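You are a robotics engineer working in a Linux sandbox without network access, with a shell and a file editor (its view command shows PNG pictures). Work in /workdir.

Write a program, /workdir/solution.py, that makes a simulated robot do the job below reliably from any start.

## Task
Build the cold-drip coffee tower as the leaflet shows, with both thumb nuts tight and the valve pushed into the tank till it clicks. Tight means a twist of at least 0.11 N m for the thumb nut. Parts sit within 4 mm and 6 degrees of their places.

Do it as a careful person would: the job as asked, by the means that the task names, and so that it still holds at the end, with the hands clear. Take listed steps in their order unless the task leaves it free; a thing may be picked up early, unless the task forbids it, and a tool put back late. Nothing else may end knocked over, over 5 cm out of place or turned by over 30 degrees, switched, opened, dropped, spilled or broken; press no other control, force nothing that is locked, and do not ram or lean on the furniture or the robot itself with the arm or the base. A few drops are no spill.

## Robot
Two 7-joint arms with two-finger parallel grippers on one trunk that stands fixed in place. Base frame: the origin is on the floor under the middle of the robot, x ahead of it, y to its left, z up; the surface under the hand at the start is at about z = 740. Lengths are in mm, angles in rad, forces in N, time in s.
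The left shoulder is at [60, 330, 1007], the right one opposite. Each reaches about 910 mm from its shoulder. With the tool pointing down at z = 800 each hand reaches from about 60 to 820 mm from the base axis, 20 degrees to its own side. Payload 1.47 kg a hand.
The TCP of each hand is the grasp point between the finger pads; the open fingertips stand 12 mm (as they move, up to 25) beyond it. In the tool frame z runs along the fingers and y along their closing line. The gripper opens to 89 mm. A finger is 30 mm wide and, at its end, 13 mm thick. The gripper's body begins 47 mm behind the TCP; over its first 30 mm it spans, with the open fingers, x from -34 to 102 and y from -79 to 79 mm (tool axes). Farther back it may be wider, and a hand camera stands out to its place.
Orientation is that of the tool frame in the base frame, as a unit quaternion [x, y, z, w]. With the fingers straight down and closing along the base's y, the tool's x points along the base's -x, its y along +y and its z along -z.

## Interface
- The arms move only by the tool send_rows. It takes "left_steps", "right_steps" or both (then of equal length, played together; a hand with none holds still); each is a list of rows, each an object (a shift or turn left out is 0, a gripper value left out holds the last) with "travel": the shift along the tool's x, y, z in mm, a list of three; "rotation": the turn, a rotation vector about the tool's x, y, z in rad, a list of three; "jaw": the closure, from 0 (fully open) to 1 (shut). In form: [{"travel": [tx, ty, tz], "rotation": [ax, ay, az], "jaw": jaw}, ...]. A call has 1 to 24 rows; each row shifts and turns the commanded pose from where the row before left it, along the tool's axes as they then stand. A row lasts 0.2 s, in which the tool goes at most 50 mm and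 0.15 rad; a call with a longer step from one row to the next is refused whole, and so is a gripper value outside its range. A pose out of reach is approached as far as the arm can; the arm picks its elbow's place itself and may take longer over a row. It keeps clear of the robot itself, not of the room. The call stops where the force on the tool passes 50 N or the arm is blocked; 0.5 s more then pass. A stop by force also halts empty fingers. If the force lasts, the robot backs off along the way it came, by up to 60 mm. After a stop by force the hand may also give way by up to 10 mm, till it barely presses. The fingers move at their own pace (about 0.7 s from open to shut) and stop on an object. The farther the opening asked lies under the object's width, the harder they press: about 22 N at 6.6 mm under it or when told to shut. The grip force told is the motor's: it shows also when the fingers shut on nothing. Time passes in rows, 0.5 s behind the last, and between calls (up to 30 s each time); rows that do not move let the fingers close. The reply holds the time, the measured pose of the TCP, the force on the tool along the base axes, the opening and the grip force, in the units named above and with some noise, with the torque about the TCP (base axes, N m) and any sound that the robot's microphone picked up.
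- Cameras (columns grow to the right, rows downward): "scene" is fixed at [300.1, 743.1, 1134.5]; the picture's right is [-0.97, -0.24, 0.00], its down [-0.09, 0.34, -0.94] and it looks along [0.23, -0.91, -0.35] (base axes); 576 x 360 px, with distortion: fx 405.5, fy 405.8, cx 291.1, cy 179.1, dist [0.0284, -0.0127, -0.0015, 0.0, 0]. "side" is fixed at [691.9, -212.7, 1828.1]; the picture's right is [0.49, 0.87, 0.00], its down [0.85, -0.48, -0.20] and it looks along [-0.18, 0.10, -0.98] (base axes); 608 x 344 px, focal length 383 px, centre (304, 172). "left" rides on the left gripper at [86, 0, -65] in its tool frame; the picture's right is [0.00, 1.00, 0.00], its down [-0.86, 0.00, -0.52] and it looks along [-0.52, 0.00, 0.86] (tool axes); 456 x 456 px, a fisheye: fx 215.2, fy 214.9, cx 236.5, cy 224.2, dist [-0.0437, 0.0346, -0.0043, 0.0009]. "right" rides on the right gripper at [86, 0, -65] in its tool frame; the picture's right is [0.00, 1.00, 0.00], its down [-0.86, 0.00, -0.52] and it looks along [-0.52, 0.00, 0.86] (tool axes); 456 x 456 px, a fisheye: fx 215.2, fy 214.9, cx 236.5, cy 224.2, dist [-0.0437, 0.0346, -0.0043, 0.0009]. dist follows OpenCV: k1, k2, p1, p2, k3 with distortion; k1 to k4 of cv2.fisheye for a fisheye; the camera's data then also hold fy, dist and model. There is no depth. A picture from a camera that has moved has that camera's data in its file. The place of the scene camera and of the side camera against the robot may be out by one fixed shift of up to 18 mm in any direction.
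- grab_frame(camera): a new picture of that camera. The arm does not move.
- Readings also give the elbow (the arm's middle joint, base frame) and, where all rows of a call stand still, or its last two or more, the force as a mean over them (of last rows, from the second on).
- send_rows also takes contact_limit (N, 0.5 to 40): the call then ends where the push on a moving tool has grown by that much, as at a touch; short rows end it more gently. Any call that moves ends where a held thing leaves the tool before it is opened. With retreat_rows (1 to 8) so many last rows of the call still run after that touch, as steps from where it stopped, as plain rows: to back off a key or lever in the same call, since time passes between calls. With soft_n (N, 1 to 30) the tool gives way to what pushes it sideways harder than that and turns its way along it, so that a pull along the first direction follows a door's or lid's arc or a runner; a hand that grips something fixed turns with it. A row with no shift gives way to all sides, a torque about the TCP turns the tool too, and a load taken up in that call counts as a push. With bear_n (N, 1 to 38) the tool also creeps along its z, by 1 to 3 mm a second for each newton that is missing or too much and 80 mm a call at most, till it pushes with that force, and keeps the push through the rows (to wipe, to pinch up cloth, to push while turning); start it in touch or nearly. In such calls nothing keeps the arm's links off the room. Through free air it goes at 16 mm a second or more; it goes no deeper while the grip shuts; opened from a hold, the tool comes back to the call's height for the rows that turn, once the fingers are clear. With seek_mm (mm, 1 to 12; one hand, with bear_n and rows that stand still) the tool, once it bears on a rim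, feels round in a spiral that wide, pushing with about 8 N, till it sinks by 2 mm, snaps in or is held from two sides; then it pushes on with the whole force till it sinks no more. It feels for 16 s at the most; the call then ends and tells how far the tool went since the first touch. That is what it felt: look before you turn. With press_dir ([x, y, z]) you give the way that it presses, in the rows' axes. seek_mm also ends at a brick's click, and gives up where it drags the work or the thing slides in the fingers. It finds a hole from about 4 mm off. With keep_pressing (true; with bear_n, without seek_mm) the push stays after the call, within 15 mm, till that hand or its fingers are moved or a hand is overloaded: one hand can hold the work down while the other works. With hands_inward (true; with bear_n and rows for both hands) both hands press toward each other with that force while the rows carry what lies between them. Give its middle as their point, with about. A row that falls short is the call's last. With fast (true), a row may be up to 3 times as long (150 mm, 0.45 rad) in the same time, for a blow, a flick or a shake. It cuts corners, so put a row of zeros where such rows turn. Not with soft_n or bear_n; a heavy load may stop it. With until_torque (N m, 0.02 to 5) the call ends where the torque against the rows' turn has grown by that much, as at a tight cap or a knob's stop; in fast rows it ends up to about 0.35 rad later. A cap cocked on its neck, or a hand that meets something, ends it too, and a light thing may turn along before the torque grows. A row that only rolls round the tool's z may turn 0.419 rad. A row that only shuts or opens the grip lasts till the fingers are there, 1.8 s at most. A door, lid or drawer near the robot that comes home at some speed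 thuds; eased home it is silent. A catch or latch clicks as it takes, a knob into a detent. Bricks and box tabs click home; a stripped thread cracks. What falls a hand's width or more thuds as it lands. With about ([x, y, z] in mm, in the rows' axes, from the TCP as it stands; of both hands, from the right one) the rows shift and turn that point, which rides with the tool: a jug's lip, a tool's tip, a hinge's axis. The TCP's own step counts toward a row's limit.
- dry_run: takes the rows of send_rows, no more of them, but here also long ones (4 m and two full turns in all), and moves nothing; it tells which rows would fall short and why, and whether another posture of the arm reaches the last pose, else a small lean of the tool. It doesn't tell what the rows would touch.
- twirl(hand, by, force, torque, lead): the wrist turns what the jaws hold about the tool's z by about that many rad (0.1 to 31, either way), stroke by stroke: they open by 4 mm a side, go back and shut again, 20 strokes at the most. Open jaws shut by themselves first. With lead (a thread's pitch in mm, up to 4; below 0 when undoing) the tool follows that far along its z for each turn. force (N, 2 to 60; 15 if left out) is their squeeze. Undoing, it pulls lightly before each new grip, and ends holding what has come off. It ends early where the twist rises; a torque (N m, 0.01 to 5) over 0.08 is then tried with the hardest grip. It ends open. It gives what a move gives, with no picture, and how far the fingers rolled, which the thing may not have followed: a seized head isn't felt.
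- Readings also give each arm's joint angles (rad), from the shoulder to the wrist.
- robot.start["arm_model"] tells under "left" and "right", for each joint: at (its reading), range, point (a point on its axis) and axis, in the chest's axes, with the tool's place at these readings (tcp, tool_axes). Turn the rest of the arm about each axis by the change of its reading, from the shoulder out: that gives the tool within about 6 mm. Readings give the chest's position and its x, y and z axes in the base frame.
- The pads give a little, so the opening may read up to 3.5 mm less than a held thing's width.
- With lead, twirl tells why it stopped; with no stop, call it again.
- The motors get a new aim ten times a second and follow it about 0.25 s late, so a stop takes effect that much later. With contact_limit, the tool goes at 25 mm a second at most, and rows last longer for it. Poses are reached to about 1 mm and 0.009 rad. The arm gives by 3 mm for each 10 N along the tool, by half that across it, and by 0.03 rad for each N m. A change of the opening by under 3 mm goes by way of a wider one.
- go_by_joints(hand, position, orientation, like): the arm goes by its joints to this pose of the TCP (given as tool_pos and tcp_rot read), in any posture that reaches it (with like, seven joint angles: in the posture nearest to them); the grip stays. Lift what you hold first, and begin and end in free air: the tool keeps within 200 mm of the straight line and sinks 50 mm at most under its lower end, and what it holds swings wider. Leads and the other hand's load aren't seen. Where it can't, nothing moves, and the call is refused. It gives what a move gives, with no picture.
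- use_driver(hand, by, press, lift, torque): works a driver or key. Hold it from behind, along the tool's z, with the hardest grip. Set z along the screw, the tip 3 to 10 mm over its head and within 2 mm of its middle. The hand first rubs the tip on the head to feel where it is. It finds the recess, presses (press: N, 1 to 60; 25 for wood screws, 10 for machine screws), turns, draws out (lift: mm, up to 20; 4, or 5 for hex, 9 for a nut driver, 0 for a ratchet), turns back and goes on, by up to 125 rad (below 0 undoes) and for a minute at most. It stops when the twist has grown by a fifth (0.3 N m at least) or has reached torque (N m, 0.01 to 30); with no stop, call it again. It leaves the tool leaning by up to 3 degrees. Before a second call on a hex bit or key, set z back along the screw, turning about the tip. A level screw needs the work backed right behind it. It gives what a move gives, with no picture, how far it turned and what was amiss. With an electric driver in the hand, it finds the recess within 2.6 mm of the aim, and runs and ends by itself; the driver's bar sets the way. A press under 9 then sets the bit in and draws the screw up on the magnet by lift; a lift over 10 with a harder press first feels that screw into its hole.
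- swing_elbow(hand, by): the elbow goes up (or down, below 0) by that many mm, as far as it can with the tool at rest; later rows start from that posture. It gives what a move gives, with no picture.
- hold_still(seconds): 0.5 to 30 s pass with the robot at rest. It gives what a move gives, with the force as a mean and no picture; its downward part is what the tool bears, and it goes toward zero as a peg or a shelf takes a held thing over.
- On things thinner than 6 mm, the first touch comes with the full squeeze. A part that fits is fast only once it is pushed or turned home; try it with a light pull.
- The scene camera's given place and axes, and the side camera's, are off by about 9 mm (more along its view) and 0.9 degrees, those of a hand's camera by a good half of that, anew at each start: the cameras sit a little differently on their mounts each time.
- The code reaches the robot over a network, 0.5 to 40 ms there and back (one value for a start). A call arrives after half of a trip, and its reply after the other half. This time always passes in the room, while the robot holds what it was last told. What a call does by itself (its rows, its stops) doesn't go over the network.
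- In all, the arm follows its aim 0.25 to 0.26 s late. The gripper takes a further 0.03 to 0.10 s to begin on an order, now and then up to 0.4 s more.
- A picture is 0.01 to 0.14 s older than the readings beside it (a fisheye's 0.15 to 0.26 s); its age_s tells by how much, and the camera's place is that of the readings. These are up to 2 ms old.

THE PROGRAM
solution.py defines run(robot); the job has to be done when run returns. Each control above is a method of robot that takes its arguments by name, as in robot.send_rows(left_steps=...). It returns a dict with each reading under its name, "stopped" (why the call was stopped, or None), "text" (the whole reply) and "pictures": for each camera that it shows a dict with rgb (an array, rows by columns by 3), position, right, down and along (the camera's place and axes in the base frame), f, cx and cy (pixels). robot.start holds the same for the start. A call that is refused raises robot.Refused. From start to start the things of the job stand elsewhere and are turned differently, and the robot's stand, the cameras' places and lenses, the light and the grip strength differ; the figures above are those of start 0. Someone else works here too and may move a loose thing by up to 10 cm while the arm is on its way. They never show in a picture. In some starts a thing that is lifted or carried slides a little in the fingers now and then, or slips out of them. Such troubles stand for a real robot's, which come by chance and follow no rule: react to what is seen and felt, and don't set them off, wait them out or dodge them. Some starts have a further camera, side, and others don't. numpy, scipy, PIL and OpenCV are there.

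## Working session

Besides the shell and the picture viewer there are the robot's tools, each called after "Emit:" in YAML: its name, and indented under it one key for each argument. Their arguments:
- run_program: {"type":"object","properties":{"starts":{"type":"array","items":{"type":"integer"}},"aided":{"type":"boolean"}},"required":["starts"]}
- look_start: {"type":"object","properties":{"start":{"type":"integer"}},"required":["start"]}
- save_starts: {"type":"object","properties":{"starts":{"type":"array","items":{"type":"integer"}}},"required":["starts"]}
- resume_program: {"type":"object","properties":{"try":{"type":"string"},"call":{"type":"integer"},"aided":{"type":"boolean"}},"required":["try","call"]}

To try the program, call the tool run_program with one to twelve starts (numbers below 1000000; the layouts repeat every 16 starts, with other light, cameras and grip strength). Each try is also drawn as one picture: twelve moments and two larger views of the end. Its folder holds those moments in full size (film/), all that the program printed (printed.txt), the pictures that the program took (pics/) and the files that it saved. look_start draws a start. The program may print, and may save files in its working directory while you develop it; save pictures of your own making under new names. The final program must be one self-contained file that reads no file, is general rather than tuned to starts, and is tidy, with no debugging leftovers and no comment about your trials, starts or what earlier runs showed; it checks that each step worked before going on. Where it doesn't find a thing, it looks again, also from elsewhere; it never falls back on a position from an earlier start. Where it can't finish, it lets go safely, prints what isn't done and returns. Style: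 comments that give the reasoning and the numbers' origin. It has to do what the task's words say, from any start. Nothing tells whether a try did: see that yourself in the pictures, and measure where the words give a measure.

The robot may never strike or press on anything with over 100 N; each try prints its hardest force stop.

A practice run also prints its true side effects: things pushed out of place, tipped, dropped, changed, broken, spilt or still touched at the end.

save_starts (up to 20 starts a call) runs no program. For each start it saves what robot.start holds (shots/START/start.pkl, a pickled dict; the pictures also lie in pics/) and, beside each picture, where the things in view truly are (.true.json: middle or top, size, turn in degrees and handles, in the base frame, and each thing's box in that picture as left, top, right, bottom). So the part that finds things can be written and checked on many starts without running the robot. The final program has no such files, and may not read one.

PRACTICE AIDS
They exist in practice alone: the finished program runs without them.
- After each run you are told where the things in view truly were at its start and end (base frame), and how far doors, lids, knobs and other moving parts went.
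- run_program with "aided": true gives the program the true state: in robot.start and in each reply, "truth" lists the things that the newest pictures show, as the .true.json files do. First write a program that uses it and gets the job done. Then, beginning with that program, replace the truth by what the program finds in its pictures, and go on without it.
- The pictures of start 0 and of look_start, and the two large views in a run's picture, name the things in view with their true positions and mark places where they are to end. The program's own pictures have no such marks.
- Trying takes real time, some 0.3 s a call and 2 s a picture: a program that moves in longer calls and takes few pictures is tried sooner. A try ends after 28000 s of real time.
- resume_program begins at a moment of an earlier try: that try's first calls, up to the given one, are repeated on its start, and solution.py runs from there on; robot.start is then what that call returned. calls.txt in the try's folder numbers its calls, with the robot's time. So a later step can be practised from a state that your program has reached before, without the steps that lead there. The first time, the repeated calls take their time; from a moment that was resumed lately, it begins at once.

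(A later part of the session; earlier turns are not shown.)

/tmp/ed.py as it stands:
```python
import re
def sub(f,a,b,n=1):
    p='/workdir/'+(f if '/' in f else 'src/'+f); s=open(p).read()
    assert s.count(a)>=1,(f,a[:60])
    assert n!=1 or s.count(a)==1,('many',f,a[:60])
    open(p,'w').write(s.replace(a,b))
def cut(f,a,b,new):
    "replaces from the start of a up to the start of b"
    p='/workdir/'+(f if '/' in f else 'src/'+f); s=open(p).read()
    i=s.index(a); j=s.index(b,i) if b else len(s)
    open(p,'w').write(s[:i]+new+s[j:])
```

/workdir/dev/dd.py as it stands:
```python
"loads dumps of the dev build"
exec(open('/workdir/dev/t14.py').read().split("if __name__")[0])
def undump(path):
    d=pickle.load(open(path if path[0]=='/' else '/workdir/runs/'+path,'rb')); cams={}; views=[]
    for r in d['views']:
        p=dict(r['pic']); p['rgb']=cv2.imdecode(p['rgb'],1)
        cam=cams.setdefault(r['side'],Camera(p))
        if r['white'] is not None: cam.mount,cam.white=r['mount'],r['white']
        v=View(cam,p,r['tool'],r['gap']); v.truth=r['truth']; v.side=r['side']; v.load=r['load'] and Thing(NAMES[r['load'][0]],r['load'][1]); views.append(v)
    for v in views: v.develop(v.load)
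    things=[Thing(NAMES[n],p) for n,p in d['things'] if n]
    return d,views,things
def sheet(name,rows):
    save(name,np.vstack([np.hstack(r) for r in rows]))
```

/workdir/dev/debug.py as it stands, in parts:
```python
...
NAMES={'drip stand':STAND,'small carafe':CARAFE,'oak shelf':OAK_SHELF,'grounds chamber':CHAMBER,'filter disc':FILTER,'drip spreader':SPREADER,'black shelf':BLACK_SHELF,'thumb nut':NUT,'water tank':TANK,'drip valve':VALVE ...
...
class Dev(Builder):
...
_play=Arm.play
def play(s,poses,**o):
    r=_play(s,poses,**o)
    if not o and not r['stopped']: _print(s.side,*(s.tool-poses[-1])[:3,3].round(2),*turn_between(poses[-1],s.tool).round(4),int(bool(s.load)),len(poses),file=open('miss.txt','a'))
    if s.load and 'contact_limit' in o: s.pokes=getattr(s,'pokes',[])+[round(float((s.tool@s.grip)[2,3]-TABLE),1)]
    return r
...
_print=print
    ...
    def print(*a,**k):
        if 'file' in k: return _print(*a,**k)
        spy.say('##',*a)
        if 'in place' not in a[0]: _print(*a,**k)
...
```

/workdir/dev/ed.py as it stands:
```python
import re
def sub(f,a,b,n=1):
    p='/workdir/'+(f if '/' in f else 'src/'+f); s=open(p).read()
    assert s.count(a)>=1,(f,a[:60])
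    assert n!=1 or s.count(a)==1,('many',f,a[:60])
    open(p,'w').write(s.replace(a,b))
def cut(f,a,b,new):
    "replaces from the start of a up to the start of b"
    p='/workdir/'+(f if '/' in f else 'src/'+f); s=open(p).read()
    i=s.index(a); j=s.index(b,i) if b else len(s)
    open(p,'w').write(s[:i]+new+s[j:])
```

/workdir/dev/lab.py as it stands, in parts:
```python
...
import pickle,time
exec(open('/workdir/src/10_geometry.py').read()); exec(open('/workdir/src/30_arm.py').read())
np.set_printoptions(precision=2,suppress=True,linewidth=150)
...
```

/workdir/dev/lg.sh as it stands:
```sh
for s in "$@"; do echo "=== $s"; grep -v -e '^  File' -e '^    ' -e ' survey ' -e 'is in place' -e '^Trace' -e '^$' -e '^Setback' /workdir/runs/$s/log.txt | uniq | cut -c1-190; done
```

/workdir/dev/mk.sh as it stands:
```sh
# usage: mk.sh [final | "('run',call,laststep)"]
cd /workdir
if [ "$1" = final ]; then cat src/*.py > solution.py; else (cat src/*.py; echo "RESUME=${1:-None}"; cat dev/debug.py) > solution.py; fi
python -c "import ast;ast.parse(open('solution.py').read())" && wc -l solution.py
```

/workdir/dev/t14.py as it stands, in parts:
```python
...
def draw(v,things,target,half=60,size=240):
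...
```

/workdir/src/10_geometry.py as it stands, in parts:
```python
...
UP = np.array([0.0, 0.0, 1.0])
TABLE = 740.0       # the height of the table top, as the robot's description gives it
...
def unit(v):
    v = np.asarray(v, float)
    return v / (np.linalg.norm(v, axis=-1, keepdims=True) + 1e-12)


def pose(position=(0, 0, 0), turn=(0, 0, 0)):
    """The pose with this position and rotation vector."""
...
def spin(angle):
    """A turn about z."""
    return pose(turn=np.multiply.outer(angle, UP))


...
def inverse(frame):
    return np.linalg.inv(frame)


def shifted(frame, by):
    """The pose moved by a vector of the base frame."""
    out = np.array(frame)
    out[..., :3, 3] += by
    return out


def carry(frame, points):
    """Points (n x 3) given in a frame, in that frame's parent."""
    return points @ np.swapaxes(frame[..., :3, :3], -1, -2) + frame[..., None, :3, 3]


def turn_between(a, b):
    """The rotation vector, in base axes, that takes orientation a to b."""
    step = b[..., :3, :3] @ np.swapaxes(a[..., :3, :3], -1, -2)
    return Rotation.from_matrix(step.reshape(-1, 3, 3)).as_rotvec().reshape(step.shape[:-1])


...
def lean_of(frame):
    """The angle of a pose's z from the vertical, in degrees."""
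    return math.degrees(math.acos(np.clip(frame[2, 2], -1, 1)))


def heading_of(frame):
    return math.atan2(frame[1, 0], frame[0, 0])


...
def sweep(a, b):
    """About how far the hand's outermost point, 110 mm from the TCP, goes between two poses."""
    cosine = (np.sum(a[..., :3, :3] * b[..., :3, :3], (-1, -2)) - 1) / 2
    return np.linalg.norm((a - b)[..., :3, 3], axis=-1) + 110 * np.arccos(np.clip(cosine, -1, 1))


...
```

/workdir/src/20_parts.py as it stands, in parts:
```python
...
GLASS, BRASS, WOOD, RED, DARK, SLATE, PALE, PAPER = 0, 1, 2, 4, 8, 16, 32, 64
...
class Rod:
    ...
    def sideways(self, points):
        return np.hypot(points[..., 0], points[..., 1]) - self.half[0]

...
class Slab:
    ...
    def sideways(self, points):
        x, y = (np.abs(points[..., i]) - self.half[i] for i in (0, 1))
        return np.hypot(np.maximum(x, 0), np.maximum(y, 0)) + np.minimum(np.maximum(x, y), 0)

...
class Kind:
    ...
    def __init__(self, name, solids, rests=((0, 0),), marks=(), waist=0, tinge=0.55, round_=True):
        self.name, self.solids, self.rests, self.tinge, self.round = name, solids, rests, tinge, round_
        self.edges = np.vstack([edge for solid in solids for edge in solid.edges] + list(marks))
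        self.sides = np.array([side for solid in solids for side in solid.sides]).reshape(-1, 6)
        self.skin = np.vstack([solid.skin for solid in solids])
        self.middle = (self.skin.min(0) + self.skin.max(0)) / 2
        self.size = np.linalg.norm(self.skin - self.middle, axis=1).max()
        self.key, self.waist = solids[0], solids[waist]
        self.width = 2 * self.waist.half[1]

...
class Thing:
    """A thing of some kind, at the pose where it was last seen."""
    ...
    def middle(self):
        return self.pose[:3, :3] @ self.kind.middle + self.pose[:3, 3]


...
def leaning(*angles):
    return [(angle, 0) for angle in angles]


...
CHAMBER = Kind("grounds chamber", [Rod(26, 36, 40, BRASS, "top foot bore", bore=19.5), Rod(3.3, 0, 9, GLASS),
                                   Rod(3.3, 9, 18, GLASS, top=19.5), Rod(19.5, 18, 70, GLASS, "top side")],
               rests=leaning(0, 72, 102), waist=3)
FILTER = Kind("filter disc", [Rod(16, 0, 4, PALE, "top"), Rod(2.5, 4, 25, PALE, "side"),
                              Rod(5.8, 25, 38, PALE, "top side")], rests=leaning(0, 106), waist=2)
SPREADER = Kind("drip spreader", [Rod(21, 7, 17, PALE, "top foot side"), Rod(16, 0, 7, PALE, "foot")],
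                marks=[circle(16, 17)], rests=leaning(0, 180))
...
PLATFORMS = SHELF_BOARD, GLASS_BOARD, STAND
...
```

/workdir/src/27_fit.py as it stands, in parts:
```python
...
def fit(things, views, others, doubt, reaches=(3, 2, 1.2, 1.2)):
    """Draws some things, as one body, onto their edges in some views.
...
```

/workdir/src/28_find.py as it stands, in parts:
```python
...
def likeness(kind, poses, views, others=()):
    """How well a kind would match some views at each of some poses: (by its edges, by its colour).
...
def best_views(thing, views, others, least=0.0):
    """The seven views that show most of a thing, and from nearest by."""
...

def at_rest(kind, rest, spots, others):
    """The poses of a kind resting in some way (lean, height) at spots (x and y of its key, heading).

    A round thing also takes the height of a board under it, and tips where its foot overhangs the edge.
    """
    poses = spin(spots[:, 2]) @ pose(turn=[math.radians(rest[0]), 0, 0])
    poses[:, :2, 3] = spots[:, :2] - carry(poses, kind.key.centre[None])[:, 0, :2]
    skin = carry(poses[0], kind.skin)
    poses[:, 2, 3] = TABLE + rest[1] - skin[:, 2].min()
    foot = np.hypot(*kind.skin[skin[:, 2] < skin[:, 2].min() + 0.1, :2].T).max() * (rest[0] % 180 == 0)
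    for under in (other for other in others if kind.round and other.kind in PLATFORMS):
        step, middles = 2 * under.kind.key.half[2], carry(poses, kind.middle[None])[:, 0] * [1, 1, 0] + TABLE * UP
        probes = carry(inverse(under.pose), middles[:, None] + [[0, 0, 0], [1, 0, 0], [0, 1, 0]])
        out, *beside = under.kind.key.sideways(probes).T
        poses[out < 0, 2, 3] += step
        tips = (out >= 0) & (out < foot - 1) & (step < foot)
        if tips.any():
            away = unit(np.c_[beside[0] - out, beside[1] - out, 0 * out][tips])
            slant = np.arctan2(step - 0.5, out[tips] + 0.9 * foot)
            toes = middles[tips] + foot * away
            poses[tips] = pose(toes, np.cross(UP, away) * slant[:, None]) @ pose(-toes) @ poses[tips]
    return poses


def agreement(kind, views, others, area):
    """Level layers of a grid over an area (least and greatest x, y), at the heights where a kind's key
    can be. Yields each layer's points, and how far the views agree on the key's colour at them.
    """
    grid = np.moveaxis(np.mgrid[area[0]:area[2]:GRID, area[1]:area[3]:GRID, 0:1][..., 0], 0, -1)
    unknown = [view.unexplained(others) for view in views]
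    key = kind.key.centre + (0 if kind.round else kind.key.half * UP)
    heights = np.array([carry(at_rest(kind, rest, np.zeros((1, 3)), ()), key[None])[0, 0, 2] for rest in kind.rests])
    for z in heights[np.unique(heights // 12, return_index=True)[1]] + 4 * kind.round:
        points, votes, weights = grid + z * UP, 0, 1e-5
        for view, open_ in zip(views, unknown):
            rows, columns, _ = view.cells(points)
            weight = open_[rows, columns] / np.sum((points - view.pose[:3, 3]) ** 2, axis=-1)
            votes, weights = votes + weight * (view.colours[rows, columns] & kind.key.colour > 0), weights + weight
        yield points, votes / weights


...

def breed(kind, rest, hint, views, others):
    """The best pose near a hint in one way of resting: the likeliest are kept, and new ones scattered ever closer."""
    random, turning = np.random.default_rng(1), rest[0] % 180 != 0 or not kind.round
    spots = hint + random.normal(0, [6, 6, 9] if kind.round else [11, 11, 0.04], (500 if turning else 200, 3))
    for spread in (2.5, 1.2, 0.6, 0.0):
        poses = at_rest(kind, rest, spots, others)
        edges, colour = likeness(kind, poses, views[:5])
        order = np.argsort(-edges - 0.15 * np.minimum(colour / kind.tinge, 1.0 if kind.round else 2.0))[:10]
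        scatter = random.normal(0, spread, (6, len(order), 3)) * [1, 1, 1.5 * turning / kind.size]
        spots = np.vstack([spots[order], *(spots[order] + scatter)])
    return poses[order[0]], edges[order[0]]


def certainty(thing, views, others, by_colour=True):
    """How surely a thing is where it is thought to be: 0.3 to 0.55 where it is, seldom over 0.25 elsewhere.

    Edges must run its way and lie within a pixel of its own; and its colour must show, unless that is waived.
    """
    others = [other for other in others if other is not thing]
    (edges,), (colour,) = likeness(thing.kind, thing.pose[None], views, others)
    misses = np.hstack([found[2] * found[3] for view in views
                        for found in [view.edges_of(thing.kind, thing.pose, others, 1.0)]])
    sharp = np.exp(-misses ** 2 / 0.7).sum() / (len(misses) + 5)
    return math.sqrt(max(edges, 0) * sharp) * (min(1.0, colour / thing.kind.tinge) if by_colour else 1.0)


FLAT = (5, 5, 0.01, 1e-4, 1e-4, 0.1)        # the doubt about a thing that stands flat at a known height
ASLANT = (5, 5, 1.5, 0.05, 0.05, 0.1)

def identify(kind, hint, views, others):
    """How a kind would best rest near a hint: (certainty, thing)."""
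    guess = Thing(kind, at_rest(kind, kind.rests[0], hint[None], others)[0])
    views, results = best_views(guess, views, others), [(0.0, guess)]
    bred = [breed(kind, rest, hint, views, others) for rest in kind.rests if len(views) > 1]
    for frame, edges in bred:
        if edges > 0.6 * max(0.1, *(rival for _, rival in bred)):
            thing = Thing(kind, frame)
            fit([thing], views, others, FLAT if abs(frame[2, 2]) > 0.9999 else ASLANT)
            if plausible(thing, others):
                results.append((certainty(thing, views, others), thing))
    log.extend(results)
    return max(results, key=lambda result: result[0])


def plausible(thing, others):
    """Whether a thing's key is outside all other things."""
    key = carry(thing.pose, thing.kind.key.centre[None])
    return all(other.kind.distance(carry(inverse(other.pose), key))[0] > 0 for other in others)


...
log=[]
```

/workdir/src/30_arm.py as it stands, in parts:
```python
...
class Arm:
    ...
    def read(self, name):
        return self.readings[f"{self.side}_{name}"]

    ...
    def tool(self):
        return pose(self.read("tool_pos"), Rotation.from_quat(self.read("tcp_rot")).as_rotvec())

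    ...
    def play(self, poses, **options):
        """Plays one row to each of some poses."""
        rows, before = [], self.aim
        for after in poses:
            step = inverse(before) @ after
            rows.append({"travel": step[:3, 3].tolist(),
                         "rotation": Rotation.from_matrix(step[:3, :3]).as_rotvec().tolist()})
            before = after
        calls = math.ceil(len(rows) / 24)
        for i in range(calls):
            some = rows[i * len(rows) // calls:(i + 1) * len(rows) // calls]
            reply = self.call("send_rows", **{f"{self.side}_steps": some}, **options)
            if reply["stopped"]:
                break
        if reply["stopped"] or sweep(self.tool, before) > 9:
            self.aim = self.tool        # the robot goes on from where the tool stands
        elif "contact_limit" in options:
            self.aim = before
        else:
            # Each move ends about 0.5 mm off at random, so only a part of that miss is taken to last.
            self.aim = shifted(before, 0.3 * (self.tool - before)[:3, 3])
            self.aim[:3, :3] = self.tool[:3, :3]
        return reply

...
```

```bash
cd /workdir && cat > /tmp/e1.py <<'EOF'
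exec(open('/workdir/dev/ed.py').read())
cut('dev/debug.py',"    if not o and not r['stopped']: _print","    if s.load and 'contact_limit' in o","""    s.pure=getattr(s,'pure',a0)@inverse(a0)@poses[-1]
    if r['stopped'] or sweep(s.tool,poses[-1])>9: s.pure=s.aim if 'contact_limit' not in o else shifted(s.pure,(s.tool-poses[-1])[:3,3])
    elif not o: _print(s.side,*(s.tool-poses[-1])[:3,3].round(2),*turn_between(poses[-1],s.tool).round(4),int(bool(s.load)),len(poses),*(s.tool-s.pure)[:3,3].round(2),*turn_between(s.pure,s.tool).round(4),file=open('miss.txt','a'))
""")
sub('dev/debug.py',"    r=_play(s,poses,**o)\n","    a0=s.aim; r=_play(s,poses,**o)\n")
EOF
python /tmp/e1.py; bash dev/mk.sh
```

```text
2001 solution.py
```

Emit:
run_program:
  starts: [16,25]
  aided: true

```text
start 16: the program ran to its end; ended at 520 s after 273 calls; force stops 0; side effects: none; picture: runs/020_start16/film.png
truly, at the start (base frame, mm): drip stand middle [528.0, -130.0, 864.0], turned -90.0 degrees; small carafe middle [456.0, -346.0, 785.0], turned 100.0 degrees; oak shelf middle [537.0, 128.0, 765.0], turned -94.0 degrees; grounds chamber middle [672.0, -462.0, 783.0], turned 26.0 degrees; filter disc middle [604.0, -542.0, 759.0], turned -161.0 degrees; drip spreader middle [481.0, -555.0, 748.0], turned -45.0 degrees; black shelf middle [632.0, 121.0, 765.0], turned -94.0 degrees; water tank middle [647.0, -181.0, 788.0], turned 44.0 degrees; tank lid middle [384.0, 279.0, 753.0], turned 72.0 degrees; thumb nut middle [599.0, 260.0, 752.0], turned 171.0 degrees; thumb nut middle [491.0, 249.0, 757.0], turned -106.0 degrees; drip valve middle [585.0, -445.0, 809.0], turned -90.0 degrees; glassware board middle [525.0, -385.0, 762.0], turned -90.0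 degrees; shelf board middle [522.0, 129.0, 750.0], turned -94.0 degrees
truly, at the end (base frame, mm): drip stand middle [528.0, -130.0, 864.0], turned -90.0 degrees; small carafe middle [527.0, -130.0, 799.0], turned 100.0 degrees; oak shelf middle [527.0, -131.0, 880.0], turned -90.0 degrees; grounds chamber middle [608.0, -412.0, 774.0], turned 19.0 degrees; filter disc middle [604.0, -542.0, 759.0], turned -161.0 degrees; drip spreader middle [481.0, -555.0, 748.0], turned -45.0 degrees; black shelf middle [632.0, 121.0, 765.0], turned -94.0 degrees; water tank middle [647.0, -181.0, 788.0], turned 44.0 degrees; tank lid middle [384.0, 279.0, 753.0], turned 72.0 degrees; thumb nut middle [599.0, 260.0, 752.0], turned 171.0 degrees; thumb nut middle [491.0, 249.0, 757.0], turned -106.0 degrees; drip valve middle [585.0, -445.0, 809.0], turned -90.0 degrees
Looking for the grounds chamber again.
Setback: no arm can take the grounds chamber from where it lies to its place.
Setback: no arm can take the grounds chamber from where it lies to its place.
Setback: no arm can take the grounds chamber from where it lies to its place.
Setback: no arm can take the grounds chamber from where it lies to its place.
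Setback: no arm can take the grounds chamber from where it lies to its place.
Setback: no arm can take the grounds chamber from where it lies to its place.
Setback: no arm can take the grounds chamber from where it lies to its place.
Setback: no arm can take the grounds chamber from where it lies to its place.
Giving up: the same step has failed eight times
Not done: grounds chamber, filter disc, drip spreader, black shelf, thumb nut, thumb nut, water tank, drip valve, tank lid.
sim 520 real 476 cpu 116

start 25: the program ran to its end; ended at 2776 s after 1458 calls; force stops 0; side effects: none; picture: runs/020_start25/film.png
truly, at the start (base frame, mm): drip stand middle [508.0, -64.0, 864.0], turned 8.0 degrees; small carafe middle [432.0, -316.0, 785.0], turned 27.0 degrees; oak shelf middle [590.0, 145.0, 765.0], turned -90.0 degrees; grounds chamber middle [664.0, -241.0, 775.0], turned 175.0 degrees; filter disc middle [449.0, -564.0, 759.0], turned 125.0 degrees; drip spreader middle [538.0, -448.0, 756.0], turned 24.0 degrees; black shelf middle [685.0, 145.0, 765.0], turned -90.0 degrees; water tank middle [569.0, -181.0, 788.0], turned 97.0 degrees; tank lid middle [488.0, 304.0, 749.0], turned 22.0 degrees; thumb nut middle [428.0, 160.0, 757.0], turned 85.0 degrees; thumb nut middle [485.0, 184.0, 757.0], turned 39.0 degrees; drip valve middle [635.0, -445.0, 809.0], turned -90.0 degrees; shelf board middle [575.0, 145.0, 750.0], turned -90.0 degrees; glassware board middle [575.0, -385.0, 762.0], turned -90.0 degrees
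truly, at the end (base frame, mm): drip stand middle [508.0, -64.0, 864.0], turned 8.0 degrees; small carafe middle [507.0, -63.0, 799.0], turned 57.0 degrees; oak shelf middle [507.0, -65.0, 880.0], turned -172.0 degrees; grounds chamber middle [507.0, -64.0, 885.0], turned -143.0 degrees; filter disc middle [506.0, -64.0, 890.0], turned -176.0 degrees; drip spreader middle [538.0, -448.0, 756.0], turned 24.0 degrees; black shelf middle [685.0, 145.0, 765.0], turned -90.0 degrees; water tank middle [569.0, -181.0, 788.0], turned 97.0 degrees; tank lid middle [488.0, 304.0, 749.0], turned 22.0 degrees; thumb nut middle [428.0, 160.0, 757.0], turned 85.0 degrees; thumb nut middle [485.0, 184.0, 757.0], turned 39.0 degrees; drip valve middle [635.0, -445.0, 809.0], turned -90.0 degrees
Looking for the drip spreader again.
Looking for the drip spreader again.
Looking for the drip spreader again.
Looking for the drip spreader again.
Looking for the drip spreader again.
Setback: the drip spreader isn't seen twice in the same place.
Looking for the drip spreader again.
Looking for the drip spreader again.
Looking for the drip spreader again.
Looking for the drip spreader again.
Looking for the drip spreader again.
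Setback: the drip spreader isn't seen twice in the same place.
Looking for the drip spreader again.
Looking for the drip spreader again.
Looking for the drip spreader again.
Looking for the drip spreader again.
Looking for the drip spreader again.
Setback: the drip spreader isn't seen twice in the same place.
Looking for the drip spreader again.
Looking for the drip spreader again.
Looking for the drip spreader again.
Looking for the drip spreader again.
Looking for the drip spreader again.
Setback: the drip spreader isn't seen twice in the same place.
Looking for the drip spreader again.
Looking for the drip spreader again.
Looking for the drip spreader again.
Looking for the drip spreader again.
Looking for the drip spreader again.
Setback: the drip spreader isn't seen twice in the same place.
Looking for the drip spreader again.
Looking for the drip spreader again.
Looking for the drip spreader again.
Looking for the drip spreader again.
Looking for the drip spreader again.
Setback: the drip spreader isn't seen twice in the same place.
Looking for the drip spreader again.
Looking for the drip spreader again.
Looking for the drip spreader again.
Looking for the drip spreader again.
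Looking for the drip spreader again.
Setback: the drip spreader isn't seen twice in the same place.
Looking for the drip spreader again.
Looking for the drip spreader again.
Looking for the drip spreader again.
Looking for the drip spreader again.
Looking for the drip spreader again.
Setback: the drip spreader isn't seen twice in the same place.
Giving up: the same step has failed eight times
Not done: drip spreader, black shelf, thumb nut, thumb nut, water tank, drip valve, tank lid.
sim 2776 real 2259 cpu 544
```

```bash
cd /workdir; bash dev/lg.sh 020_start16 | sed -n 5,32p; bash dev/lg.sh 020_start25 | sed -n 3,58p; python - <<'EOF'
import numpy as np
np.set_printoptions(precision=4,suppress=True,linewidth=200)
for r in ('020_start16','020_start25'):
  L=[l.split() for l in open('/workdir/runs/%s/miss.txt'%r)]
  for s in ('left','right'):
    A=np.array([[float(x) for x in l[1:]] for l in L if l[0]==s]); print(r,s,len(A)); print(' med',np.median(A,0)); print(' mad',1.48*np.median(abs(A-np.median(A,0)),0)); print(' 95%',np.percentile(abs(A),95,axis=0))
EOF
```

```text
133 281     astray left [-1.01 -0.49  1.33  2.3   0.55  1.04  2.32] [ 0.39 -0.1   0.03  2.33  0.    0.92  2.75] 3.7
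143 295     adopt
151 304 == reach
151 304 == carafe
161 324   confirm True 3 [(0.44, 0)] err [-0.3 -0.3  0.5] tilt 0/0
161 324   grasp right slant -0 roll 0 hold [-0.   0.  58.6] cost -10.6 [ 0.  -0.1 -0.2  2.4 -0.   0.8 -2.5]
166 334   held gap 55.7
175 350   grip change [0. 0. 0.] [0. 0. 0.] c 0.32 err [ 0.3 -0.4 -0.5] tilt 0/0 | prior err [ 0.3 -0.4 -0.5] tilt 0/0
175 350   tower True 3 c 0.35 0.35 err [-0.7 -0.5 -0. ] tilt 0/0 yaw 0.5 | host err [-0.7 -0.5 -0. ] tilt 0/0 yaw 0.5
178 359   let go: off plan [-0.3  0.2 -0.1] pokes [21.9]
189 374   tower True 3 c 0.43 0.43 err [-0.8 -0.8 -0. ] tilt 0/0 yaw 0.5 | host err [-0.8 -0.8 -0. ] tilt 0/0 yaw 0.5
189 374   seat [0.41 0.36] err [-0.7 -0.4  0.3] tilt 0/0 z 21.8 cpu 81
189 374 == oak shelf
198 394   confirm True 3 [(0.4, 0)] err [-0.1 -0.5  0.5] tilt 0/0 yaw -0.5
198 394   grasp right slant -0 roll 0 hold [-8.   0.  18.7] cost -10.3 [ 0.5  0.8  0.3  1.4 -0.2  1.  -1.5]
203 403   held gap 58.2
213 417   grip change [0. 0. 0.] [0. 0. 0.] c 0.39 err [ 0.1 -0.5 -0.9] tilt 0/0 yaw -0.0 | prior err [ 0.1 -0.5 -0.9] tilt 0/0 yaw -0.0
213 417   tower True 3 c 0.50 0.50 err [-1.2 -0.9 -0. ] tilt 0/0 yaw 0.5 | host err [-1.2 -0.9 -0. ] tilt 0/0 yaw 0.5
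217 428   let go: off plan [ 0.4 -0.7 -0.1] pokes [134.9]
228 441   tower True 3 c 0.41 0.41 err [-0.7 -0.9 -0. ] tilt 0/0 yaw 0.4 | host err [-0.7 -0.9 -0. ] tilt 0/0 yaw 0.4
228 441   seat [0.36 0.  ] err [-0.7 -0.3  0.5] tilt 0/0 yaw 0.3 z 135.0 cpu 90
228 441 == grounds chamber
237 455   confirm False 3 [(0.0, 73), (0.0, 101)] err [ 62.8 -49.9   9. ] tilt 0/47
237 455   stray grounds chamber err [ 62.8 -49.9   9. ] tilt 0/47
237 455 ## Looking for the grounds chamber again.
250 475     astray right [ 0.35  0.7  -0.88  1.47  0.56  1.23  1.53] [-0.24  0.53 -0.06  1.49  0.03  1.13  1.83] 2.0
253 480     astray right [ 0.55  0.7  -1.05  1.6   0.63  1.22  2.38] [-0.17  0.43 -0.08  1.64  0.04  1.08  2.74] 0.7
255 481   found again grounds chamber [ 604. -413.  774.] err [-3.6 -1.5  0.3] tilt 103/47
80 151     adopt
88 161 == reach
88 161 == carafe
98 202   confirm True 3 [(0.46, 0)] err [0.4 0.6 0.5] tilt 0/0
98 202   grasp right slant -0 roll 0 hold [-0.   0.  58.6] cost -10.8 [-0.4 -0.2  0.2  2.6  0.1  0.8 -2.3]
103 212   held gap 56.0
112 228   grip change [0. 0. 0.] [0. 0. 0.] c 0.36 err [0.2 0.2 0.2] tilt 0/1 | prior err [0.2 0.2 0.2] tilt 0/1
112 228   tower True 3 c 0.37 0.37 err [-0.6  1.   0. ] tilt 0/0 yaw 0.3 | host err [-0.6  1.   0. ] tilt 0/0 yaw 0.3
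115 236   let go: off plan [-0.3  0.8 -0.1] pokes [21.9]
126 253   tower True 3 c 0.43 0.43 err [-0.8  0.9  0. ] tilt 0/0 yaw 0.2 | host err [-0.8  0.9  0. ] tilt 0/0 yaw 0.2
126 253   seat [0.42 0.36] err [-0.1  1.1  0.2] tilt 0/0 z 21.7 cpu 63
126 253 == oak shelf
136 277   confirm True 3 [(0.41, 0)] err [-0.2 -0.6  0.5] tilt 0/0 yaw 0.0
136 277   grasp left slant -0 roll 0 hold [-8.   0.  18.7] cost -10.2 [ 0.1  0.5  0.2  1.9 -0.1  0.8 -0.4]
141 286   held gap 58.3
151 303   grip change [0. 0. 0.] [0. 0. 0.] c 0.48 err [-0.4 -0.5 -0.5] tilt 0/1 yaw 0.4 | prior err [-0.4 -0.5 -0.5] tilt 0/1 yaw 0.4
151 303   tower True 3 c 0.45 0.45 err [-0.4 -0.6  0. ] tilt 0/0 yaw 0.3 | host err [-0.4 -0.6  0. ] tilt 0/0 yaw 0.3
155 315   let go: off plan [-0.5  0.2 -0.6] pokes [134.3]
166 328   tower True 3 c 0.37 0.37 err [-0.6 -0.2  0. ] tilt 0/0 yaw 0.4 | host err [-0.6 -0.2  0. ] tilt 0/0 yaw 0.4
166 328   seat [0.38 0.  ] err [-0.   0.1  0.3] tilt 0/0 yaw 0.1 z 134.8 cpu 73
166 328 == grounds chamber
176 350   confirm True 3 [(0.43, 0)] err [-0.6  0.1  0. ] tilt 0/0
176 350   grasp right slant -0 roll 0 hold [-0.  0. 66.] cost -10.8 [-0.1  0.7  0.3  1.4 -0.2  1.1 -1.3]
181 359   held gap 39.6
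190 373   grip change [0. 0. 0.] [0. 0. 0.] c 0.37 err [-0.1  0.1  0.4] tilt 1/1 | prior err [-0.1  0.1  0.4] tilt 1/1
190 373   tower True 3 c 0.24 0.45 err [-0.5  0.9  0. ] tilt 0/0 yaw 0.3 | host err [-0.1  1.2  0.5] tilt 0/0 yaw 0.1
193 380   let go: off plan [-0.5 -0.   0.4] pokes [110.4]
204 394   tower True 3 c 0.41 0.45 err [-0.4  0.9  0. ] tilt 0/0 yaw 0.2 | host err [-0.   1.2  0.6] tilt 0/0 yaw -0.0
204 394   seat [0.42 0.17] err [0.3 0.8 1.1] tilt 1/0 z 111.1 cpu 81
204 394 == filter disc
213 411   confirm True 3 [(0.4, 0)] err [0.4 0.2 0. ] tilt 0/0
213 411   grasp right slant -0 roll 0 hold [-0.   0.  53.4] cost -10.6 [-0.5  0.2 -0.1  2.3  0.   0.7 -2.5]
218 419   held gap 11.3
228 438   grip change [0. 0. 0.] [0. 0. 0.] c 0.26 err [-0.5  0.3  0.2] tilt 1/0 | prior err [-0.5  0.3  0.2] tilt 1/0
228 438   tower True 3 c 0.42 0.42 err [-0.9  0.9  0. ] tilt 0/0 yaw 0.2 | host err [-0.2  0.6  1.1] tilt 1/0
231 444   let go: off plan [-0.2 -0.5 -1.6] pokes [153.4]
242 456   tower True 3 c 0.45 0.42 err [-0.7  1.1  0. ] tilt 0/0 yaw 0.2 | host err [-0.8  1.1  1.2] tilt 1/0
242 456   seat [0.38 0.19] err [-0.1  0.7 -1.1] tilt 1/0 z 129.9 cpu 88
242 456 == drip spreader
251 472   confirm False 3 [(0.06, 0), (0.21, 180)] err [-0.3  0.1  0.5] tilt 0/0
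251 472   stray drip spreader err [-0.3  0.1  0.5] tilt 0/0
251 472 ## Looking for the drip spreader again.
269 496   found again drip spreader [ 538. -448.  757.] err [-0.1  0.5  0.5] tilt 0/0
279 517   confirm False 3 [(0.1, 0)] err [-0.1  0.5  0.5] tilt 0/0
279 517 ## Looking for the drip spreader again.
299 554   found again drip spreader [ 538. -448.  757.] err [-0.1  0.4  0.5] tilt 0/0
309 575   confirm False 3 [(0.14, 0)] err [-0.1  0.4  0.5] tilt 0/0
309 575 ## Looking for the drip spreader again.
329 611   found again drip spreader [ 538. -448.  757.] err [-0.2  0.4  0.5] tilt 0/0
339 632   confirm False 3 [(0.14, 0), (0.19, 180)] err [-0.2  0.4  0.5] tilt 0/0
339 632 ## Looking for the drip spreader again.
359 669   found again drip spreader [ 538. -448.  757.] err [-0.2  0.4  0.5] tilt 0/0
369 690   confirm False 3 [(0.1, 0)] err [-0.2  0.4  0.5] tilt 0/0
369 690 ## Looking for the drip spreader again.
389 727   found again drip spreader [ 538. -448.  756.] err [-0.2  0.4  0.5] tilt 0/0
389 727 ## Setback: the drip spreader isn't seen twice in the same place.
020_start16 left 21
 med [-0.3    -0.05    0.     -0.001   0.      0.0006  0.     12.     -0.46   -1.06   -0.4    -0.0029 -0.0003  0.0007]
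 mad [0.592  0.4588 0.888  0.0025 0.004  0.0024 0.     1.48   0.8584 0.9028 0.4588 0.0031 0.0022 0.0018]
 95% [ 2.      1.46    1.6     0.0063  0.0089  0.0039  0.     28.      1.51    2.43    1.38    0.0069  0.0052  0.0049]
020_start16 right 75
 med [-0.02    0.      0.      0.     -0.0001  0.      0.     11.      0.16   -0.08    0.38    0.0033 -0.0012 -0.0017]
 mad [0.592  0.592  0.5772 0.0025 0.0036 0.0028 0.     4.44   0.518  1.258  0.9176 0.0056 0.0027 0.003 ]
 95% [ 1.303   1.455   1.512   0.0064  0.006   0.0057  1.     26.5     1.354   2.086   2.007   0.0092  0.0051  0.0052]
020_start25 left 28
 med [ 0.16    0.225   0.1     0.0002 -0.0001  0.0001  0.     11.      0.155   0.095   0.93    0.0022 -0.001   0.0002]
 mad [0.4218 0.8066 0.4588 0.003  0.0033 0.0029 0.     3.7    0.6364 0.666  0.5106 0.0033 0.0034 0.0024]
 95% [ 1.412   1.3265  1.065   0.0048  0.007   0.0066  1.     27.65    1.393   1.039   2.2295  0.006   0.0066  0.0043]
020_start25 right 427
 med [-0.05    0.02    0.      0.      0.      0.0001  0.     12.     -2.15   -0.88    0.6     0.0014 -0.0043 -0.0057]
 mad [0.592  0.6068 0.74   0.0034 0.003  0.0031 0.     4.44   1.4356 1.7168 1.11   0.0027 0.0037 0.0059]
 95% [ 1.324   1.308   1.44    0.0062  0.0063  0.0063  0.     51.      4.314   2.855   2.261   0.0054  0.0091  0.0153]
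```

```bash
cd /workdir && cat > /tmp/a.py <<'EOF'
exec(open('/workdir/dev/dd.py').read())
rows=[]
for f in sorted(glob.glob('/workdir/runs/020_start25/d0[12]*_confirm.pkl'))[2:4]+sorted(glob.glob('/workdir/runs/020_start16/d0*_confirm.pkl'))[-1:]:
    d,views,things=undump(f); th=things[d['i']]; oth=[t for t in things if t is not th]
    t=[t for t in views[-1].truth if NAMES.get(t['name']) is th.kind][0]
    print(f,th.kind.name,likeness(th.kind,th.pose[None],views,oth),certainty(th,views,oth,False),t)
    rows.append([draw(v,x,np.array(t['centre'],float),55,200) for v in views for x in ([],[th])])
f=sorted(glob.glob('/workdir/runs/020_start16/d0*_again.pkl'))[-1]; d,views,things=undump(f); th=[x for x in things if x.kind is CHAMBER][0]
rows.append([draw(v,[],np.array(t['centre'],float),55,200) for v in views[3:9]]);rows.append([draw(v,[th],np.array(t['centre'],float),55,200) for v in views[3:9]])
sheet('a',rows)
EOF
python /tmp/a.py
```

```text
/workdir/runs/020_start25/d018_confirm.pkl drip spreader (array([0.22]), array([0.08])) 0.3371159126234426 {'name': 'drip spreader', 'centre': [538.0, -448.0, 756.0], 'size': [42.0, 42.0, 17.0], 'yaw': 24.0, 'tilt': 0, 'foot_top_z': [748.0, 765.0]}
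/workdir/runs/020_start25/d020_confirm.pkl drip spreader (array([0.22]), array([0.17])) 0.3465822216781001 {'name': 'drip spreader', 'centre': [538.0, -448.0, 756.0], 'size': [42.0, 42.0, 17.0], 'yaw': 24.0, 'tilt': 0, 'foot_top_z': [748.0, 765.0]}
/workdir/runs/020_start16/d010_confirm.pkl grounds chamber (array([-0.]), array([0.])) 0.0 {'name': 'grounds chamber', 'centre': [608.0, -412.0, 774.0], 'size': [52.0, 52.0, 70.0], 'yaw': 19.0, 'tilt': 47, 'foot_top_z': [727.0, 821.0]}
```

View /workdir/view/a.png

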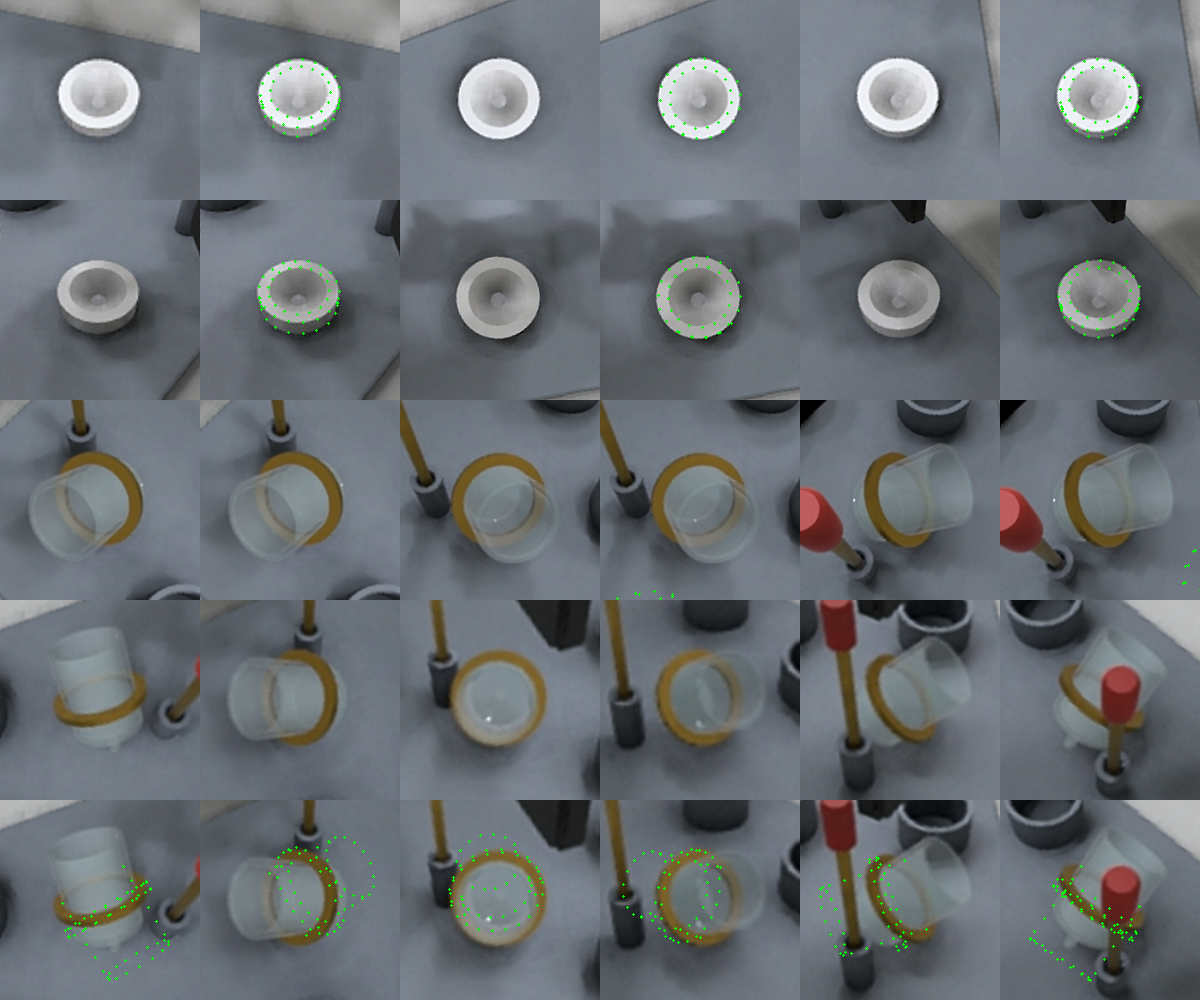

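```bash
cd /workdir && cat > /tmp/e1.py <<'EOF'
exec(open('/workdir/dev/ed.py').read())
sub('30_arm.py','''            self.aim = shifted(before, 0.3 * (self.tool - before)[:3, 3])
            self.aim[:3, :3] = self.tool[:3, :3]
''','''            miss = inverse(before) @ self.tool
            self.aim = before @ pose(0.3 * miss[:3, 3], 0.4 * turn_between(np.eye(4), miss))
''')
sub('30_arm.py','ends about 0.5 mm off at random','ends about 0.5 mm and 0.002 rad off at random')
cut('28_find.py','def at_rest(','def agreement','''def at_rest(kind, spots, others):
    """The poses of a kind that rests at some spots: (x and y of its key, heading, lean, height over the table).

    A round thing also takes the height of a board under it, and tips where its foot overhangs the edge.
    """
    poses = spin(spots[:, 2]) @ pose(turn=np.outer(spots[:, 3], [1, 0, 0]))
    poses[:, :2, 3] = spots[:, :2] - carry(poses, kind.key.centre[None])[:, 0, :2]
    skin = carry(poses, kind.skin)
    poses[:, 2, 3] = TABLE + spots[:, 4] - skin[..., 2].min(1)
    lowest = skin[..., 2] < skin[..., 2].min(1, keepdims=True) + 0.1
    foot = (np.hypot(*kind.skin[:, :2].T) * lowest).max(1) * (np.abs(np.sin(spots[:, 3])) < 1e-3)
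    for under in (other for other in others if kind.round and other.kind in PLATFORMS):
        step, middles = 2 * under.kind.key.half[2], carry(poses, kind.middle[None])[:, 0] * [1, 1, 0] + TABLE * UP
        probes = carry(inverse(under.pose), middles[:, None] + [[0, 0, 0], [1, 0, 0], [0, 1, 0]])
        out, *beside = under.kind.key.sideways(probes).T
        poses[out < 0, 2, 3] += step
        tips = (out >= 0) & (out < foot - 1) & (step < foot)
        if tips.any():
            away = unit(np.c_[beside[0] - out, beside[1] - out, 0 * out][tips])
            slant = np.arctan2(step - 0.5, (out + 0.9 * foot)[tips])
            toes = middles[tips] + foot[tips, None] * away
            poses[tips] = pose(toes, np.cross(UP, away) * slant[:, None]) @ pose(-toes) @ poses[tips]
    return poses


''')
sub('28_find.py','heights = np.array([carry(at_rest(kind, rest, np.zeros((1, 3)), ()), key[None])[0, 0, 2] for rest in kind.rests])','heights = carry(at_rest(kind, np.c_[np.zeros((len(kind.rests), 3)), kind.rests], ()), key[None])[:, 0, 2]')
cut('28_find.py','def breed(','def certainty','''def breed(kind, spots, spread, views, others):
    """The best pose from among some spots: the likeliest are kept, and new ones scattered ever closer to them.

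    spread tells for each of a spot's five numbers how far it is scattered at first.
    """
    random = np.random.default_rng(1)
    for share in (1.0, 0.5, 0.25, 0.0):
        poses = at_rest(kind, spots, others)
        edges, colour = likeness(kind, poses, views[:5])
        order = np.argsort(-edges - 0.15 * np.minimum(colour / kind.tinge, 1.0 if kind.round else 2.0))[:len(spread)]
        spots = np.vstack([spots[order], *(spots[order] + random.normal(0, share * spread, (6,) + spread.shape))])
    return poses[order[0]], edges[order[0]]


def resting_poses(kind, hint, views, others, propped):
    """The best pose near a hint, and how well its edges match, for each way in which a kind rests.

    With propped, these are instead all other leans, in bands: those of a thing that lies against another.
    """
    random, step = np.random.default_rng(1), 4 / kind.size
    bands = np.radians([[20, 0], [55, 0], [90, 0], [125, 0], [160, 0]][:5 if kind.round else 1])
    for rest in bands if propped else kind.rests:
        turning = abs(math.sin(rest[0])) > 1e-3 or not kind.round
        wide = [6, 6, 9] if kind.round else [11, 11, 0.04]
        spots = np.r_[hint, rest] + random.normal(0, wide + [0.2 * propped, 2 * propped], (200 + 300 * turning + 300 * propped, 5))
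        spread = np.tile([2.5, 2.5, step * turning, step * propped, 1.5 * propped], (25 if propped else 10, 1))
        yield breed(kind, spots, spread, views, others)


''')
cut('28_find.py','def identify(','def plausible','''def identify(kind, hint, views, others, propped=False, by_colour=True):
    """How a kind would best rest near a hint: (certainty, thing)."""
    guess = Thing(kind, at_rest(kind, np.r_[hint, kind.rests[0]][None], others)[0])
    views, results = best_views(guess, views, others), [(0.0, guess)]
    bred = list(resting_poses(kind, hint, views, others, propped)) if len(views) > 1 else []
    for frame, edges in bred:
        if edges > 0.6 * max(0.1, *(rival for _, rival in bred)):
            thing = Thing(kind, frame)
            fit([thing], views, others, FLAT if abs(frame[2, 2]) > 0.9999 else ASLANT)
            if plausible(thing, others):
                results.append((certainty(thing, views, others, by_colour), thing))
    log.extend(results)
    return max(results, key=lambda result: result[0])


''')
sub('20_parts.py','self.name, self.solids, self.rests, self.tinge, self.round = name, solids, rests, tinge, round_','''self.name, self.solids, self.tinge, self.round = name, solids, tinge, round_
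        self.rests = np.array(rests) * [math.pi / 180, 1]''')
sub('20_parts.py','leaning(0, 72, 102)','leaning(0, 48, 72, 102)')
EOF
python /tmp/e1.py; cat > /tmp/a.py <<'EOF'
exec(open('/workdir/dev/dd.py').read())
def tm(th,views):
    c=[t for v in views for t in v.truth if NAMES.get(t['name']) is th.kind]
    if not c: return '?'
    t=min(c,key=lambda t:np.linalg.norm(th.middle-t['centre'])); return 'e%.1f t%.0f/%d'%(np.linalg.norm(th.middle-t['centre']),lean_of(th.pose),t['tilt'])
fs=[f for f in sorted(glob.glob('/workdir/runs/0[12][05]_*/d0[012]*_confirm.pkl'))]
for f in fs[int(sys.argv[1])::2]:
    d,views,things=undump(f); th=things[d['i']]; oth=[t for t in things if t is not th]; key=carry(th.pose,th.kind.key.centre[None])[0]; hint=np.r_[key[:2],heading_of(th.pose)]
    if not th.kind.round: continue
    out=[]
    for pr in (False,True):
        t0=time.time(); m,x=identify(th.kind,hint,views,oth,pr,th.kind.key.colour!=PALE); out.append('%.2f %s %.1fs |'%(m,tm(x,views),time.time()-t0))
    # false alarms: pale kinds at this place and beside it
    for k in (FILTER,SPREADER):
        if k is not th.kind: out.append('%s %.2f %.2f'%(k.name[:6],identify(k,hint+[30,30,0],views,things,False,False)[0],identify(k,hint+[30,30,0],views,things,True,False)[0]))
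    print(f[18:-12],th.kind.name[-7:],*out,flush=True)
EOF
export OMP_NUM_THREADS=1 OPENBLAS_NUM_THREADS=1; python /tmp/a.py 0 > /tmp/o0 & python /tmp/a.py 1 > /tmp/o1; wait; sort -k2,2 /tmp/o0 /tmp/o1
```

```text
start16/d002 carafe 0.40 e0.7 t0/0 0.4s | 0.41 e0.7 t0/0 1.8s | filter 0.00 0.26 drip s 0.00 0.19
start16/d002 carafe 0.41 e0.6 t0/0 0.9s | 0.42 e0.4 t0/0 3.7s | filter 0.20 0.24 drip s 0.00 0.20
start23/d007 carafe 0.39 e0.5 t0/0 0.6s | 0.41 e0.8 t1/0 2.6s | filter 0.19 0.18 drip s 0.00 0.27
start23/d009 carafe 0.36 e1.1 t0/0 0.5s | 0.40 e1.7 t0/0 2.8s | filter 0.00 0.16 drip s 0.16 0.17
start23/d010 carafe 0.37 e0.8 t0/0 0.7s | 0.42 e0.9 t0/0 2.7s | filter 0.22 0.21 drip s 0.00 0.20
start25/d002 carafe 0.40 e0.9 t0/0 0.4s | 0.40 e1.5 t1/0 1.6s | filter 0.00 0.24 drip s 0.00 0.17
start25/d002 carafe 0.46 e0.9 t0/0 0.4s | 0.40 e2.2 t0/0 1.7s | filter 0.00 0.20 drip s 0.00 0.20
start26/d002 carafe 0.37 e0.7 t0/0 0.4s | 0.39 e1.5 t0/0 1.8s | filter 0.16 0.24 drip s 0.00 0.11
start16/d010 chamber 0.00 e80.7 t0/47 1.0s | 0.00 e80.7 t0/47 2.0s | filter 0.00 0.19 drip s 0.00 0.00
start16/d010 chamber 0.41 e0.7 t0/0 1.5s | 0.45 e1.3 t1/0 2.6s | filter 0.20 0.20 drip s 0.17 0.24
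start23/d018 chamber 0.41 e0.9 t0/0 0.8s | 0.41 e5.9 t171/0 1.7s | filter 0.24 0.25 drip s 0.00 0.32
start25/d010 chamber 0.43 e0.6 t0/0 0.7s | 0.41 e6.8 t175/0 1.9s | filter 0.21 0.26 drip s 0.00 0.00
start25/d010 chamber 0.43 e0.6 t0/0 0.7s | 0.42 e5.0 t176/0 2.0s | filter 0.12 0.26 drip s 0.00 0.00
start26/d010 chamber 0.37 e2.5 t71/72 0.9s | 0.30 e2.4 t59/72 1.8s | filter 0.00 0.31 drip s 0.17 0.33
start16/d014 er disc 0.20 e44.6 t106/0 0.7s | 0.16 e53.0 t119/0 2.5s | drip s 0.00 0.22
start16/d016 er disc 0.42 e0.7 t0/0 0.6s | 0.44 e1.0 t0/0 1.7s | drip s 0.00 0.32
start16/d021 er disc 0.27 e171.9 t106/0 0.3s | 0.32 e173.1 t54/0 1.7s | drip s 0.19 0.25
start23/d022 er disc 0.30 e0.5 t0/0 0.5s | 0.35 e1.8 t2/0 1.2s | drip s 0.00 0.00
start23/d023 er disc 0.20 e98.7 t109/0 0.3s | 0.20 e83.4 t150/0 1.3s | drip s 0.00 0.22
start23/d025 er disc 0.42 e0.6 t0/0 0.3s | 0.44 e0.8 t1/0 1.3s | drip s 0.00 0.00
start25/d014 er disc 0.33 e0.3 t0/0 0.6s | 0.34 e1.0 t2/0 2.5s | drip s 0.00 0.21
start25/d014 er disc 0.37 e0.4 t0/0 0.3s | 0.38 e0.9 t0/0 1.4s | drip s 0.14 0.00
start26/d014 er disc 0.41 e0.7 t0/0 0.3s | 0.44 e1.8 t1/0 1.1s | drip s 0.00 0.00
start25/d018 preader 0.39 e0.9 t0/0 0.4s | 0.43 e7.8 t174/0 1.9s | filter 0.22 0.05
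start25/d020 preader 0.39 e1.0 t0/0 0.4s | 0.38 e1.1 t2/0 1.9s | filter 0.00 0.15
start25/d022 preader 0.39 e1.0 t0/0 0.3s | 0.37 e1.0 t3/0 2.2s | filter 0.13 0.00
start25/d024 preader 0.36 e1.0 t0/0 0.3s | 0.30 e6.9 t28/0 2.0s | filter 0.00 0.15
start25/d026 preader 0.37 e1.0 t0/0 0.3s | 0.37 e7.7 t174/0 1.9s | filter 0.00 0.00
start25/d028 preader 0.38 e0.9 t0/0 0.3s | 0.36 e1.0 t2/0 1.9s | filter 0.15 0.20
```

```bash
cd /workdir && cat > /tmp/a.py <<'EOF'
exec(open('/workdir/dev/dd.py').read())
def tm(th,views):
    c=[t for v in views for t in v.truth if NAMES.get(t['name']) is th.kind]
    t=min(c,key=lambda t:np.linalg.norm(th.middle-t['centre'])); return 'e%.1f t%.0f/%d'%(np.linalg.norm(th.middle-t['centre']),lean_of(th.pose),t['tilt'])
def allof(k,hint,views,oth):
    for pr in (False,True):
        log.clear(); identify(k,hint,views,oth,pr); print('  ',' | '.join('%.2f %s'%(m,tm(x,views)) for m,x in log[1:]))
for f,sl in (('020_start16/d011_again.pkl',slice(0,3)),('020_start16/d011_again.pkl',slice(3,9)),('015_start26/d010_confirm.pkl',slice(0,3))):
    d,views,things=undump(f); views=views[sl]; th=[x for x in things if x.kind is CHAMBER][0]; oth=[t for t in things if t is not th]
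    key=carry(th.pose,th.kind.key.centre[None])[0]; print(f); allof(CHAMBER,np.r_[key[:2],0],views,oth)
EOF
python /tmp/a.py
```

```text
020_start16/d011_again.pkl
   0.38 e1.3 t47/47
   0.38 e1.2 t46/47 | 0.38 e1.2 t46/47 | 0.27 e13.2 t157/47
020_start16/d011_again.pkl
   0.42 e1.4 t47/47
   0.35 e1.6 t46/47 | 0.42 e1.5 t47/47 | 0.27 e13.1 t167/47
015_start26/d010_confirm.pkl
   0.25 e5.3 t49/72 | 0.37 e2.4 t73/72 | 0.22 e8.7 t102/72
   0.19 e14.2 t30/72 | 0.38 e3.4 t72/72 | 0.39 e2.9 t71/72 | 0.33 e8.2 t109/72 | 0.13 e23.2 t143/72
```

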